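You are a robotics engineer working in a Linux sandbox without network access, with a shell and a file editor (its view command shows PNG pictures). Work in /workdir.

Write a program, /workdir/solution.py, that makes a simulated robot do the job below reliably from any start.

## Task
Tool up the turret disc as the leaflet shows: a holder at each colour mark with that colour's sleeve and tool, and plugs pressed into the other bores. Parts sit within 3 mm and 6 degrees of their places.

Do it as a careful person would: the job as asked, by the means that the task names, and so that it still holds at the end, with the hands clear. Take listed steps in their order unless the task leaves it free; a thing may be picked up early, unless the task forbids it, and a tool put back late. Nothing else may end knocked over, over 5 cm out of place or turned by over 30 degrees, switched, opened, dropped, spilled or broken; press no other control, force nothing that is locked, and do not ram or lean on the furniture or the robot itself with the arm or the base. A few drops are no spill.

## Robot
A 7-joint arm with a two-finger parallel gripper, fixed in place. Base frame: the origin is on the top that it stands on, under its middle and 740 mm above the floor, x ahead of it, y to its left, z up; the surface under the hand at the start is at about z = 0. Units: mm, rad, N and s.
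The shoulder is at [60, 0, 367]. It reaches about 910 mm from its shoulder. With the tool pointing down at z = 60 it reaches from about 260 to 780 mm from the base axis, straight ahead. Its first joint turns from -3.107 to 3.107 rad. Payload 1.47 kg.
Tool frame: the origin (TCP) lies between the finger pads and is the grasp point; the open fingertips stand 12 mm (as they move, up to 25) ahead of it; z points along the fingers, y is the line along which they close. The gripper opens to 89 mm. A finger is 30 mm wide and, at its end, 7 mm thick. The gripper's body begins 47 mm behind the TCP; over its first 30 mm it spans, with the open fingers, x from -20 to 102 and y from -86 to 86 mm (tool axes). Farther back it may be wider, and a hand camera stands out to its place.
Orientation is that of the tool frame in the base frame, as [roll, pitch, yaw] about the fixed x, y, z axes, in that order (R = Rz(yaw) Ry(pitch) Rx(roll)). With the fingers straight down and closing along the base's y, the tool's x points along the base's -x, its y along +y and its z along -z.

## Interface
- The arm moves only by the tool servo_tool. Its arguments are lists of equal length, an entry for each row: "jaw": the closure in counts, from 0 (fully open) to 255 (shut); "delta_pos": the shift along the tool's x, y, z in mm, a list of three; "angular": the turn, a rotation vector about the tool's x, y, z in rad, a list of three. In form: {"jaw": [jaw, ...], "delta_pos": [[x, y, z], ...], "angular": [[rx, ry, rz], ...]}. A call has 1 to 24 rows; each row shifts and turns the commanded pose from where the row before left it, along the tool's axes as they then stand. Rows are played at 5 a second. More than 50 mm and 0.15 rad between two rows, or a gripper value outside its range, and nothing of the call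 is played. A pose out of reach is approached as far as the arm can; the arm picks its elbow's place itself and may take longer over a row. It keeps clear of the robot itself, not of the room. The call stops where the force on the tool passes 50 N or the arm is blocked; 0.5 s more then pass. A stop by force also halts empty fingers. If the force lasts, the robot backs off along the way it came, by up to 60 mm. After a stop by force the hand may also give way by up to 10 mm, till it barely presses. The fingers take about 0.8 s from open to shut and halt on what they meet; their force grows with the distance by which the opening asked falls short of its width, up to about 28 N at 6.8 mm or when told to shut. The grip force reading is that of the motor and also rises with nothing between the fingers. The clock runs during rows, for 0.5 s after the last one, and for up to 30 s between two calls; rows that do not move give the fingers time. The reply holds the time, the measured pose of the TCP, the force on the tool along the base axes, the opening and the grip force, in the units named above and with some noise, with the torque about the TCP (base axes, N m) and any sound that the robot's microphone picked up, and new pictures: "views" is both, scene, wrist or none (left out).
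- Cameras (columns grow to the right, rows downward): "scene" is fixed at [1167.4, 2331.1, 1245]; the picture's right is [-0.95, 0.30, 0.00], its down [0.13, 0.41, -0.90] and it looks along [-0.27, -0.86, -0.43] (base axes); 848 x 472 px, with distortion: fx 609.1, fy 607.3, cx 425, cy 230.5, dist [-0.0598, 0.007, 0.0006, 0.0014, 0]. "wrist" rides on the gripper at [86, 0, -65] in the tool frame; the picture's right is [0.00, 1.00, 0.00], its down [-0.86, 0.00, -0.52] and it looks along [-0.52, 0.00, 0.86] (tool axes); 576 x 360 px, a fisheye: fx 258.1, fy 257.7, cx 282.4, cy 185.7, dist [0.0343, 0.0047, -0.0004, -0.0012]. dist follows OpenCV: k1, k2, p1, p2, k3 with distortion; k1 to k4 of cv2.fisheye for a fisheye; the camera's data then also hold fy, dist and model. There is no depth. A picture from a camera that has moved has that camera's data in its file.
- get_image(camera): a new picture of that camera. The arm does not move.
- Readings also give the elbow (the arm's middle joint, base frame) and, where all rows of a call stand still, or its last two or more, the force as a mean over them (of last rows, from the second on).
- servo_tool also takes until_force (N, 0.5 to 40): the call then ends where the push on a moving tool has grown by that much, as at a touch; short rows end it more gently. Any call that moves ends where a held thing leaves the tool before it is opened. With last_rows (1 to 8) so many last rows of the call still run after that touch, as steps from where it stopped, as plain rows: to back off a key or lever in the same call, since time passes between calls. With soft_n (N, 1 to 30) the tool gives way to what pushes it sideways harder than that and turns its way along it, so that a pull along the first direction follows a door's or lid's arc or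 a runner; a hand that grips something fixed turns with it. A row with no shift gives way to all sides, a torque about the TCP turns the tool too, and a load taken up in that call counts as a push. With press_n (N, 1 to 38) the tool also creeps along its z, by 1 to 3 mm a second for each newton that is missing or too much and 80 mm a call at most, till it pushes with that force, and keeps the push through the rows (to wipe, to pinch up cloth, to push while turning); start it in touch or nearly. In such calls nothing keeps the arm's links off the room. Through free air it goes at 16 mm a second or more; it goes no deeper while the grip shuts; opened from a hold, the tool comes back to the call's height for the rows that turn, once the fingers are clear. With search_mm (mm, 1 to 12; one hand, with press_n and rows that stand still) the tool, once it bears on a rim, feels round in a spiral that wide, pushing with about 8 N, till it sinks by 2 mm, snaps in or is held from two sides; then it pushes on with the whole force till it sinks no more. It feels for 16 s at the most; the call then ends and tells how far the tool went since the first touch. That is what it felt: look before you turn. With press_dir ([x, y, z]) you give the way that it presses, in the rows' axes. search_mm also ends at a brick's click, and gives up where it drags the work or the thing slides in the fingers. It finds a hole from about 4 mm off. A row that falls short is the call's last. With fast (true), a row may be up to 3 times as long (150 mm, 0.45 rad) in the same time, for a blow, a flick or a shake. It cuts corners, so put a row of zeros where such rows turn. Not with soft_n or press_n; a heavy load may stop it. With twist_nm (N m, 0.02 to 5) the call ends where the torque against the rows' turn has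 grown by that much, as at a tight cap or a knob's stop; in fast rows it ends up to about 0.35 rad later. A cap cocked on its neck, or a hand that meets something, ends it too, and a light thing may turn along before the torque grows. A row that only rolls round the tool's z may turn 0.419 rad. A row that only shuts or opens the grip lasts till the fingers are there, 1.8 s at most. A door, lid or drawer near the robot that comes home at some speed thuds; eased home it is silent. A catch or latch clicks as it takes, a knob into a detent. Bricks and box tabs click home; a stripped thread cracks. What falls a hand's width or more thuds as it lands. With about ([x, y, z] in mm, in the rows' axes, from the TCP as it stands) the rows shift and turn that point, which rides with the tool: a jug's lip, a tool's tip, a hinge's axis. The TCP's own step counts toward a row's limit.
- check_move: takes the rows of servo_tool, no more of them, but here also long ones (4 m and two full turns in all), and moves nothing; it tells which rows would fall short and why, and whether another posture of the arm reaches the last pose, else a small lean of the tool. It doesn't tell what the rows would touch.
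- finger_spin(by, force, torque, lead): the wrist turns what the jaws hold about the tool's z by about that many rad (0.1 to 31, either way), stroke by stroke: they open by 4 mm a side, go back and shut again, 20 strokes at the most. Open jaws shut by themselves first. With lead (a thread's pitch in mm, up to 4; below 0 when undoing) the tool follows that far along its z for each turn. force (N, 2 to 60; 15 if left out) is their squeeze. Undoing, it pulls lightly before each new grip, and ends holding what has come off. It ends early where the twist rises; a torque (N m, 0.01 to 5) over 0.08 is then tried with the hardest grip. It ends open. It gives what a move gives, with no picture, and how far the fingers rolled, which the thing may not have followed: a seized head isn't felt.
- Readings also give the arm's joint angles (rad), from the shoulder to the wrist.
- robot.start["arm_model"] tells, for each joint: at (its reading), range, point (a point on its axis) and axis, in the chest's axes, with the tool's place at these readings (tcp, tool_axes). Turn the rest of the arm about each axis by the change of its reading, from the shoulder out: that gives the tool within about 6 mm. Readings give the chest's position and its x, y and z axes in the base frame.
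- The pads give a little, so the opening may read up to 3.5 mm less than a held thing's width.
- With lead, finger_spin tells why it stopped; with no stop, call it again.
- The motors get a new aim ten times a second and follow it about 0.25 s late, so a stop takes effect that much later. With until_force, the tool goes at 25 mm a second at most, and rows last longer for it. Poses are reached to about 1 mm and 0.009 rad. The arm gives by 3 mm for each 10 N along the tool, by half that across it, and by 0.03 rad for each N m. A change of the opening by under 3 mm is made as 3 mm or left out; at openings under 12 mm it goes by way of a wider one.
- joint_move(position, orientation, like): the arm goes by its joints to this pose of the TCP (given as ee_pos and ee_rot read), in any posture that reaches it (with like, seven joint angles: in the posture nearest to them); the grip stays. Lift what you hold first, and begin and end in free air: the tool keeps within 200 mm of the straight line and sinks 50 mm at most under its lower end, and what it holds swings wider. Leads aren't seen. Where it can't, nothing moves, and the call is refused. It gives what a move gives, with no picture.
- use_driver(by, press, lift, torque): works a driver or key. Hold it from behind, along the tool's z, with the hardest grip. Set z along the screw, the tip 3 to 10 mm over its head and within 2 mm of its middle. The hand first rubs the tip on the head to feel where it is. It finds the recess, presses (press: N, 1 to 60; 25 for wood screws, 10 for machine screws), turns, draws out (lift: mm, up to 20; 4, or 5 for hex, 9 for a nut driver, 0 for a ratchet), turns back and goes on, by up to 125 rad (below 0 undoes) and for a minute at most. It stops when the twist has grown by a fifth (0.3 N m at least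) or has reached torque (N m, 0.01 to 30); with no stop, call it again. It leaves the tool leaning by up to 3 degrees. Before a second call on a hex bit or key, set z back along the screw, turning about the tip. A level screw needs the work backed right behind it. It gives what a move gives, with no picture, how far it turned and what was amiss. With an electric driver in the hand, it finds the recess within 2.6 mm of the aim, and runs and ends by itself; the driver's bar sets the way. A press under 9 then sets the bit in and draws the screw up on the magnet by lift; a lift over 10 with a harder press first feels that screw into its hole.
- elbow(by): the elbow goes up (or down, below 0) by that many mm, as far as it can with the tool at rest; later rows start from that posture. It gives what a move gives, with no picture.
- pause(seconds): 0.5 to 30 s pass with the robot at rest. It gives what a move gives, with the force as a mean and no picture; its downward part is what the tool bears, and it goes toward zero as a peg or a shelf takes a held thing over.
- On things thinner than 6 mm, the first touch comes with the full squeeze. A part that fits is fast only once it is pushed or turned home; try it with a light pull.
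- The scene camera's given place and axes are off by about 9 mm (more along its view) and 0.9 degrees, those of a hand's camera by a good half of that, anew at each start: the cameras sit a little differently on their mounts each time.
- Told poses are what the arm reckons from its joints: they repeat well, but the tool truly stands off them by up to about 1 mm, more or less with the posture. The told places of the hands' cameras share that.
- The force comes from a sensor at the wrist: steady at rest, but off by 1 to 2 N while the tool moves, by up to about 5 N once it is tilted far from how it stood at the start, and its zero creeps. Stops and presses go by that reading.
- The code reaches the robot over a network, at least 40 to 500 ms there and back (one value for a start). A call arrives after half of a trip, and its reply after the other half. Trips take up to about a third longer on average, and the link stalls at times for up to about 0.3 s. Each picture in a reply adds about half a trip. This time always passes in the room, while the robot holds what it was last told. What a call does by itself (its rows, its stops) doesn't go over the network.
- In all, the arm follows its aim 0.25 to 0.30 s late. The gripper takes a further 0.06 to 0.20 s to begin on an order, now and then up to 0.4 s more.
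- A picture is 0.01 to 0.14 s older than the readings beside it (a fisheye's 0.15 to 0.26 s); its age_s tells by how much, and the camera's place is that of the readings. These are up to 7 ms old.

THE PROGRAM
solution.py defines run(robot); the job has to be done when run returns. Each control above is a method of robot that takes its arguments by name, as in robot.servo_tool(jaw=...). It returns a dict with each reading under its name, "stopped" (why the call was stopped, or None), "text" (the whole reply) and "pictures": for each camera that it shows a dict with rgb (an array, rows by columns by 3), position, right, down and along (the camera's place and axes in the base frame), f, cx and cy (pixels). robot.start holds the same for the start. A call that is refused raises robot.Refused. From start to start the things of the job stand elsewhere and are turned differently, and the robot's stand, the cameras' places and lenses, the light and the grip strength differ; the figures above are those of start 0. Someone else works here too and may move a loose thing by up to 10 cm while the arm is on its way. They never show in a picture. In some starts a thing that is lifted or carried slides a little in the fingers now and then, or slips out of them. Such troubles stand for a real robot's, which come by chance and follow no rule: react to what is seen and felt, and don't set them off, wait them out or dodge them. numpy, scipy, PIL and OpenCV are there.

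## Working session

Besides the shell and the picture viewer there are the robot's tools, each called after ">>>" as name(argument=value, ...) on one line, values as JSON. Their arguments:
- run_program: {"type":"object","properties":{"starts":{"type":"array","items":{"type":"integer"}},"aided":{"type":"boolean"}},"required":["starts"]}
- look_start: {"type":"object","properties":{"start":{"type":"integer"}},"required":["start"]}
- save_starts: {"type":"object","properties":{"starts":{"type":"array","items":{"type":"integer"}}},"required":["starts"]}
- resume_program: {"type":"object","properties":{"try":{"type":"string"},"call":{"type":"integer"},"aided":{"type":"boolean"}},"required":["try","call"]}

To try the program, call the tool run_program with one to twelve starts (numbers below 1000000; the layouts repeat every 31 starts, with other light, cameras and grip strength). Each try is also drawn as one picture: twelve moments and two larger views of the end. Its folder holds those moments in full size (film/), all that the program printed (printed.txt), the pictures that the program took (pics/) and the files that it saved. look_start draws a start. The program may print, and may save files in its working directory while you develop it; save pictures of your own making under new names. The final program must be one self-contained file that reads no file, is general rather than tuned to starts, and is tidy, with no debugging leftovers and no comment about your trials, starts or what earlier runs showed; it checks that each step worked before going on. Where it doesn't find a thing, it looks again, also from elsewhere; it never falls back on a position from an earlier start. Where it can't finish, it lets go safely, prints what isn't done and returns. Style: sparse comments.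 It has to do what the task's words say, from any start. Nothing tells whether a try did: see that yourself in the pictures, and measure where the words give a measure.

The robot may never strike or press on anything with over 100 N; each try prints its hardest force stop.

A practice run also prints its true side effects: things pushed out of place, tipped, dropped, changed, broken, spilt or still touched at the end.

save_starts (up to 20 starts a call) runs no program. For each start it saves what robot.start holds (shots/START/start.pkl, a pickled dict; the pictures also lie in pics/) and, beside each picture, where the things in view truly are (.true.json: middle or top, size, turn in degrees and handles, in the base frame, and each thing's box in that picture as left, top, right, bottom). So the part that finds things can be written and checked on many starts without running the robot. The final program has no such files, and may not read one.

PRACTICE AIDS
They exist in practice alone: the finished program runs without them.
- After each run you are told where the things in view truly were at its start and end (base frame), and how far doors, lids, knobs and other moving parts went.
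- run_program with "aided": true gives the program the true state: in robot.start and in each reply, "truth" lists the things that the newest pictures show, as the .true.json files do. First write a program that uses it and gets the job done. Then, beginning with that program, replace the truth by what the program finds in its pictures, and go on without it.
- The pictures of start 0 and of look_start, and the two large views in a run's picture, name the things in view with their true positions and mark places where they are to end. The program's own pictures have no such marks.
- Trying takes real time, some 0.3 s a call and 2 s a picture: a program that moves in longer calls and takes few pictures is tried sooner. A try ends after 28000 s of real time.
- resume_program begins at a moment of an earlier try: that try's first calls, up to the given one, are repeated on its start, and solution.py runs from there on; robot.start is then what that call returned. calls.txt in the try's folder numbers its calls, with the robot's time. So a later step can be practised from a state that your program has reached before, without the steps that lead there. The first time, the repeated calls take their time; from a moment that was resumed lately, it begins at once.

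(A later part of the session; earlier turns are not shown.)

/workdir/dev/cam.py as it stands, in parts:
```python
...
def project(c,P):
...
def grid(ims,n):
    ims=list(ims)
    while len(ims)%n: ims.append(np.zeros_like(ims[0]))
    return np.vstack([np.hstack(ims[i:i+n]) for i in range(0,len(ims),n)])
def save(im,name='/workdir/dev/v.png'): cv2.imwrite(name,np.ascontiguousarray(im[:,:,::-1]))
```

```bash
cd /workdir; grep -E '^(table|disc|at|shut|lift|up| step|search|rest|open|\[)' runs/008_start11/printed.txt | sed -e "s/\['truth'\] \[\]//; s/ None//g; s/'size': [^]]*\], //g; s/ M \[[^]]*\]//" | awk '/^ step/{ if ($0 ~ /, -?0\.[0-9]\] w/) {n++; if(n%5) next} } {print}' | cut -c1-170 | head -90
```

```text
table p [330.9 219.3  25. ] F [-0.2, -0.4, 0.5] w 27.6 0.0 stopped in row 12: the force on the tool changed by as much as was asked; the commanded pose now lies on the ro
table p [330.8 219.3  25. ] F [0.3, -0.4, 0.4] [0.08, -0.28, 0.46] w 27.6 0.1 t 10.4 
disc p [373.7 122.3  91.2] F [-0.1, -0.1, 0.5] w 27.6 0.1 stopped in row 9: the force on the tool changed by as much as was asked; the commanded pose now lies on the row'
disc p [373.7 122.3  91.2] F [-0.2, -0.2, 0.7] [-0.11, -0.08, 0.71] w 27.6 0.1 t 18.5 
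at p [429.3 257.   38.6] F [-0.2, -0.1, -0.2] [-0.13, -0.27, 0.09] w 43.6 0.1 t 27.0 
shut p [429.3 257.1  38.8] F [0.0, -0.2, 0.8] [-0.2, -0.23, 0.57] w 27.6 25.9 t 29.1 
lift p [428.9 256.9  68.5] F [-0.1, -0.2, -0.2] w 27.6 26.0 t 30.7 
up p [429.8 257.  260.2] F [-0.2, 0.1, 0.0] [-0.15, -0.12, -0.07] w 27.6 26.2 t 33.8 
 step p [437.2 132.1 103.1] F [-2.0, 0.1, 0.4] w 27.6 25.6 t 54.3 
 step p [437.5 131.8 102.3] F [-3.0, -0.5, 3.4] w 27.6 26.0 t 55.4 
 step p [437.2 132.  101.4] F [-3.8, -1.2, 4.6] w 27.6 25.9 t 56.4 
 step p [437.3 132.1  99.3] F [-4.2, -1.6, 3.2] w 27.6 25.8 t 57.4 
 step p [437.3 132.   98.8] F [-5.0, -2.0, 5.4] w 27.6 26.2 t 58.4 
 step p [437.4 132.1  98.3] F [-5.9, -2.2, 8.2] w 27.6 26.4 t 59.5 
search p [437.3 131.4  96. ] F [-7.2, 12.3, 8.9] [-1.55, -0.25, 7.92] w 27.6 25.8 t 76.5 ['the tool went since the first touch', 'truth'] [[0.0, -0.7, -2.2]]
rest p [437.2 131.4  96. ] F [-7.4, 12.4, 8.9] [-7.23, 12.41, 8.94] w 27.6 26.2 t 77.8 
open p [437.2 131.6  96.1] F [-0.4, -0.2, 0.3] [-0.47, -0.2, 0.18] w 42.4 0.1 t 80.2 
[{'name': 'blanking plug', 'centre': [438.0, 132.0, 70.0], 'yaw': 12.0, 'tilt': 3, 'foot_top_z': [57.0, 83.0]}]
at p [398.3 370.8  38.8] F [-0.2, -0.3, 0.2] [-0.09, -0.29, 0.23] w 42.4 0.1 t 91.8 
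shut p [398.3 370.8  38.7] F [-0.3, -0.3, 0.3] [-0.09, -0.27, 0.29] w 27.6 25.8 t 94.0 
lift p [398.2 370.8  68.8] F [-0.2, -0.2, 0.1] w 27.6 26.0 t 95.5 
up p [397.3 371.3 259.9] F [-0.4, -0.1, 0.0] [-0.25, -0.18, -0.15] w 27.6 25.5 t 98.8 
 step p [365.2  58.4 104.2] F [-2.8, -0.6, 5.2] w 27.6 25.6 t 110.1 
 step p [364.9  58.5 103.9] F [-3.8, -0.5, 8.5] w 27.6 25.8 t 111.1 
search p [362.8  58.   91.6] F [-0.4, 0.3, 0.9] [-3.72, -0.45, 10.46] w 27.6 25.7 stopped in row 2: it sank and bears again, or is held from two sides; the commanded pose
rest p [362.8  58.   91.6] F [-0.9, 0.1, 0.8] [-0.61, -0.03, 0.8] w 27.6 25.6 t 116.3 
open p [362.8  58.   91.5] F [-0.5, -0.3, 0.2] [-0.4, -0.12, 0.39] w 42.4 0.1 t 118.5 
[{'name': 'blanking plug', 'centre': [363.0, 58.0, 66.0], 'yaw': 121.0, 'tilt': 0, 'foot_top_z': [54.0, 78.0]}]
at p [534.1 220.2  72.3] F [-0.2, -0.2, 0.2] [-0.15, -0.27, 0.05] w 60.4 0.0 t 131.9 
shut p [534.2 220.1  72.3] F [-0.2, -0.4, 0.3] [-0.19, -0.26, 0.09] w 43.6 26.2 t 134.1 
lift p [532.7 220.2 101.1] F [-0.4, -0.3, -4.2] w 43.6 25.9 t 135.6 
up p [533.4 220.3 260.5] F [-0.2, -0.3, -4.0] [-0.25, -0.4, -4.26] w 43.6 26.0 t 138.6 
 step p [489.6   6.5 141. ] F [-0.4, 0.0, -4.5] w 43.6 26.0 t 156.9 
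 step p [489.5   6.4 139.9] F [-0.2, -0.2, -4.5] w 43.6 26.1 t 157.9 
 step p [489.6   6.3 138.4] F [-0.5, -0.3, -4.5] w 43.6 25.8 t 158.9 
 step p [489.8   6.3 136.7] F [-0.4, -0.4, -4.1] w 43.6 25.2 t 160.0 
 step p [489.8   6.1 135.2] F [-0.1, -0.7, -4.4] w 43.6 26.0 t 161.0 
 step p [489.7   6.3 133.8] F [0.0, -0.5, -4.6] w 43.6 25.2 t 162.0 
 step p [489.5   6.2 132.4] F [0.1, -0.3, -4.8] w 43.6 25.8 t 163.1 
 step p [489.7   6.4 130.9] F [-0.3, -0.2, -4.3] w 43.6 25.7 t 164.1 
 step p [489.4   6.  129.5] F [-0.2, -0.4, -4.2] w 43.6 26.0 t 165.1 
 step p [489.6   6.  127.2] F [-0.3, -0.7, -4.4] w 43.6 26.1 t 166.1 
 step p [489.2   6.  125.9] F [-0.4, -0.6, -4.5] w 43.6 26.5 t 167.1 
 step p [490.1   6.4 124.9] F [0.0, -0.9, -4.5] w 43.6 26.2 t 168.2 
 step p [489.7   6.3 123.1] F [0.0, -0.5, -4.4] w 43.6 25.8 t 169.2 
 step p [489.7   6.2 121.8] F [-0.4, -0.7, -4.1] w 43.6 26.0 t 170.2 
 step p [489.5   6.1 120.6] F [-0.2, -0.8, -4.5] w 43.6 26.1 t 171.3 
 step p [489.6   6.3 118.6] F [0.0, -0.3, -4.3] w 43.6 25.9 t 172.3 
 step p [489.6   6.2 117.3] F [-0.1, -0.4, -4.6] w 43.6 25.5 t 173.3 
 step p [489.5   6.2 115.6] F [-0.1, -0.7, -4.4] w 43.6 25.6 t 174.3 
 step p [489.5   6.1 113.9] F [-0.2, -0.6, -4.4] w 43.6 26.0 t 175.3 
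 step p [489.7   6.2 112.7] F [-0.2, -0.5, -4.3] w 43.6 25.6 t 176.4 
 step p [489.4   6.1 111.6] F [0.0, -0.5, -4.1] w 43.6 25.7 t 177.4 
 step p [489.6   6.2 110. ] F [-0.5, -0.6, -4.0] w 43.6 25.7 t 178.4 
 step p [490.1   6.1 108.2] F [-0.3, -0.5, -4.4] w 43.6 26.2 t 179.5 
 step p [489.8   6.  107. ] F [-0.1, 0.1, -4.2] w 43.6 25.5 t 180.6 
 step p [489.5   6.1 105.2] F [0.0, -0.9, -4.3] w 43.6 26.1 t 181.6 
 step p [489.7   6.1 104. ] F [-0.3, -0.4, -4.4] w 43.6 25.6 t 182.7 
 step p [489.4   6.2 102.6] F [0.5, -0.6, -4.4] w 43.6 25.7 t 183.7 
 step p [489.5   6.2 102.3] F [-0.7, -0.5, -0.3] w 43.6 25.9 t 184.7 
search p [488.3   4.6 101.4] F [-8.0, 11.3, 3.8] [-0.37, -0.4, 3.82] w 42.4 22.7 t 201.9 ['the tool went since the first touch', 'truth'] [[-1.5, -1.4, -1.0]]
rest p [488.3   4.6 101.4] F [-8.3, 11.0, 4.3] [-8.06, 11.19, 4.25] w 42.4 23.0 t 203.2 
open p [488.1   4.7 101.3] F [0.0, 0.1, 0.0] [-0.2, -0.12, -0.47] w 58.4 0.1 t 205.7 
[{'name': 'tool holder', 'centre': [489.0, 6.0, 66.0], 'yaw': 70.0, 'tilt': 0, 'foot_top_z': [30.0, 102.0]}]
at p [288.9 -23.8  52.3] F [-0.2, 0.5, 0.2] [-0.09, 0.24, 0.03] w 44.4 0.1 t 217.5 
shut p [288.7 -23.8  52.2] F [0.3, 0.2, 0.1] [-0.14, 0.04, 0.56] w 26.0 26.0 t 219.8 
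lift p [288.7 -23.4  82. ] F [0.3, 0.2, -0.5] w 26.0 26.0 t 221.5 
up p [289.  -23.9 260.1] F [-0.1, -0.2, -0.9] [0.0, -0.02, -1.02] w 26.0 26.5 t 224.4 
 step p [490.3   7.  159. ] F [-0.2, -0.1, -1.0] w 26.0 26.0 t 241.1 
 step p [490.2   5.9 151.5] F [-0.4, -0.1, -0.7] w 26.0 25.5 t 246.4 
 step p [490.2   6.  148.4] F [0.0, -0.1, -1.0] w 26.0 25.8 t 248.5 
 step p [490.1   5.9 142.8] F [0.1, 0.1, -0.8] w 26.0 26.0 t 252.6 
 step p [490.   6. 141.] F [0.1, -0.1, -1.1] w 26.0 25.5 t 253.7 
 step p [489.9   5.9 139.6] F [-0.2, 0.4, -1.0] w 26.0 26.1 t 254.8 
 step p [490.1   6.1 132.3] F [0.1, 0.2, -0.8] w 26.0 26.2 t 260.0 
 step p [490.2   6.  130.6] F [0.1, -0.2, -1.1] w 26.0 25.9 t 261.0 
 step p [490.1   6.  129.2] F [-0.3, -0.2, -1.0] w 26.0 25.6 t 262.1 
search p [489.9   5.  127.1] F [-3.0, 5.4, 8.7] [-1.09, -0.45, 7.08] w 26.0 25.8 t 279.5 ['the tool went since the first touch', 'truth'] [[-0.2, -0.9, 0.1]]
rest p [489.9   5.  127.1] F [-3.2, 5.3, 8.7] [-3.33, 5.48, 8.86] w 26.0 25.5 t 280.7 
open p [489.7   5.2 127.1] F [0.3, -0.2, -0.2] [-0.01, 0.13, -0.13] w 42.4 0.0 t 283.3 
[{'name': 'red sleeve', 'centre': [490.0, 5.0, 93.0], 'yaw': 44.0, 'tilt': 0, 'foot_top_z': [74.0, 112.0]}, {'name': 'tool holder', 'centre': [489.0, 6.0, 66.0], 'yaw': 7
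at p [ 325.4 -116.7   94.8] F [0.0, 0.2, 0.4] [0.12, 0.18, 0.18] w 26.4 0.1 t 294.7 
shut p [ 325.4 -116.7   94.7] F [0.2, 0.3, 0.0] [0.13, 0.15, 0.2] w 10.0 25.9 t 296.9 
lift p [ 325.5 -116.8  125.1] F [0.4, 0.1, -0.4] w 10.0 26.1 t 298.4 
up p [ 325.2 -117.6  259.7] F [0.1, 0.2, -0.3] [0.25, 0.27, -0.31] w 10.0 25.6 t 301.0 
 step p [490.4   5.9 201.2] F [0.0, -0.1, -0.5] w 10.0 25.4 t 321.5 
 step p [490.2   5.6 193.9] F [-0.1, 0.3, -0.3] w 10.0 25.6 t 326.7 
 step p [490.3   6.  186.2] F [-0.3, -0.6, -0.3] w 10.0 25.5 t 331.8 
 step p [490.1   6.  180.4] F [0.3, 0.4, -1.0] w 10.0 25.7 t 336.1 
 step p [490.3   5.9 176.7] F [0.2, 0.0, -0.5] w 10.0 26.1 t 338.1 
```

```bash
cd /workdir; cat > dev/m3.py <<'E'
from fit0 import *
L=pickle.load(open('/workdir/runs/008_start11/log.pkl','rb'))[1:]
ims=[];W=[]
for i,o in enumerate(L):
    R=Rot.from_euler('xyz',o['ee_rot']).as_matrix(); p=np.array(o['ee_pos'])
    if R[2,2]>-.95:
        c=o['pictures']['scene']
        U,V=np.meshgrid(np.arange(-40,50,.2),np.arange(-20,110,.2))
        P=p+U[...,None]*R[:,1]+V[...,None]*R[:,2]
        uv=project(c,P).astype(np.float32)
        im=cv2.remap(c['rgb'],uv[...,0],uv[...,1],cv2.INTER_CUBIC)
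        im=(255*(im/255)**0.55).astype(np.uint8)
        for x in range(-40,51,10): cv2.line(im,(int(200+5*x),0),(int(200+5*x),700),(255,0,0) if x==0 else (0,150,0),1)
        for x in range(-20,111,10): cv2.line(im,(0,int(100+5*x)),(600,int(100+5*x)),(255,0,0) if x==0 else (0,150,0),1)
        ims.append(im); print(i)
save(grid(ims,4))
print(len(L))
save(grid([L[i]['pictures']['wrist']['rgb'] for i in [0,2,5,15,17,20,23,25,28,31,33,36]],3),'/workdir/dev/w.png')
E
cd dev; python3 m3.py
```

```text
4
19
27
35
39
```

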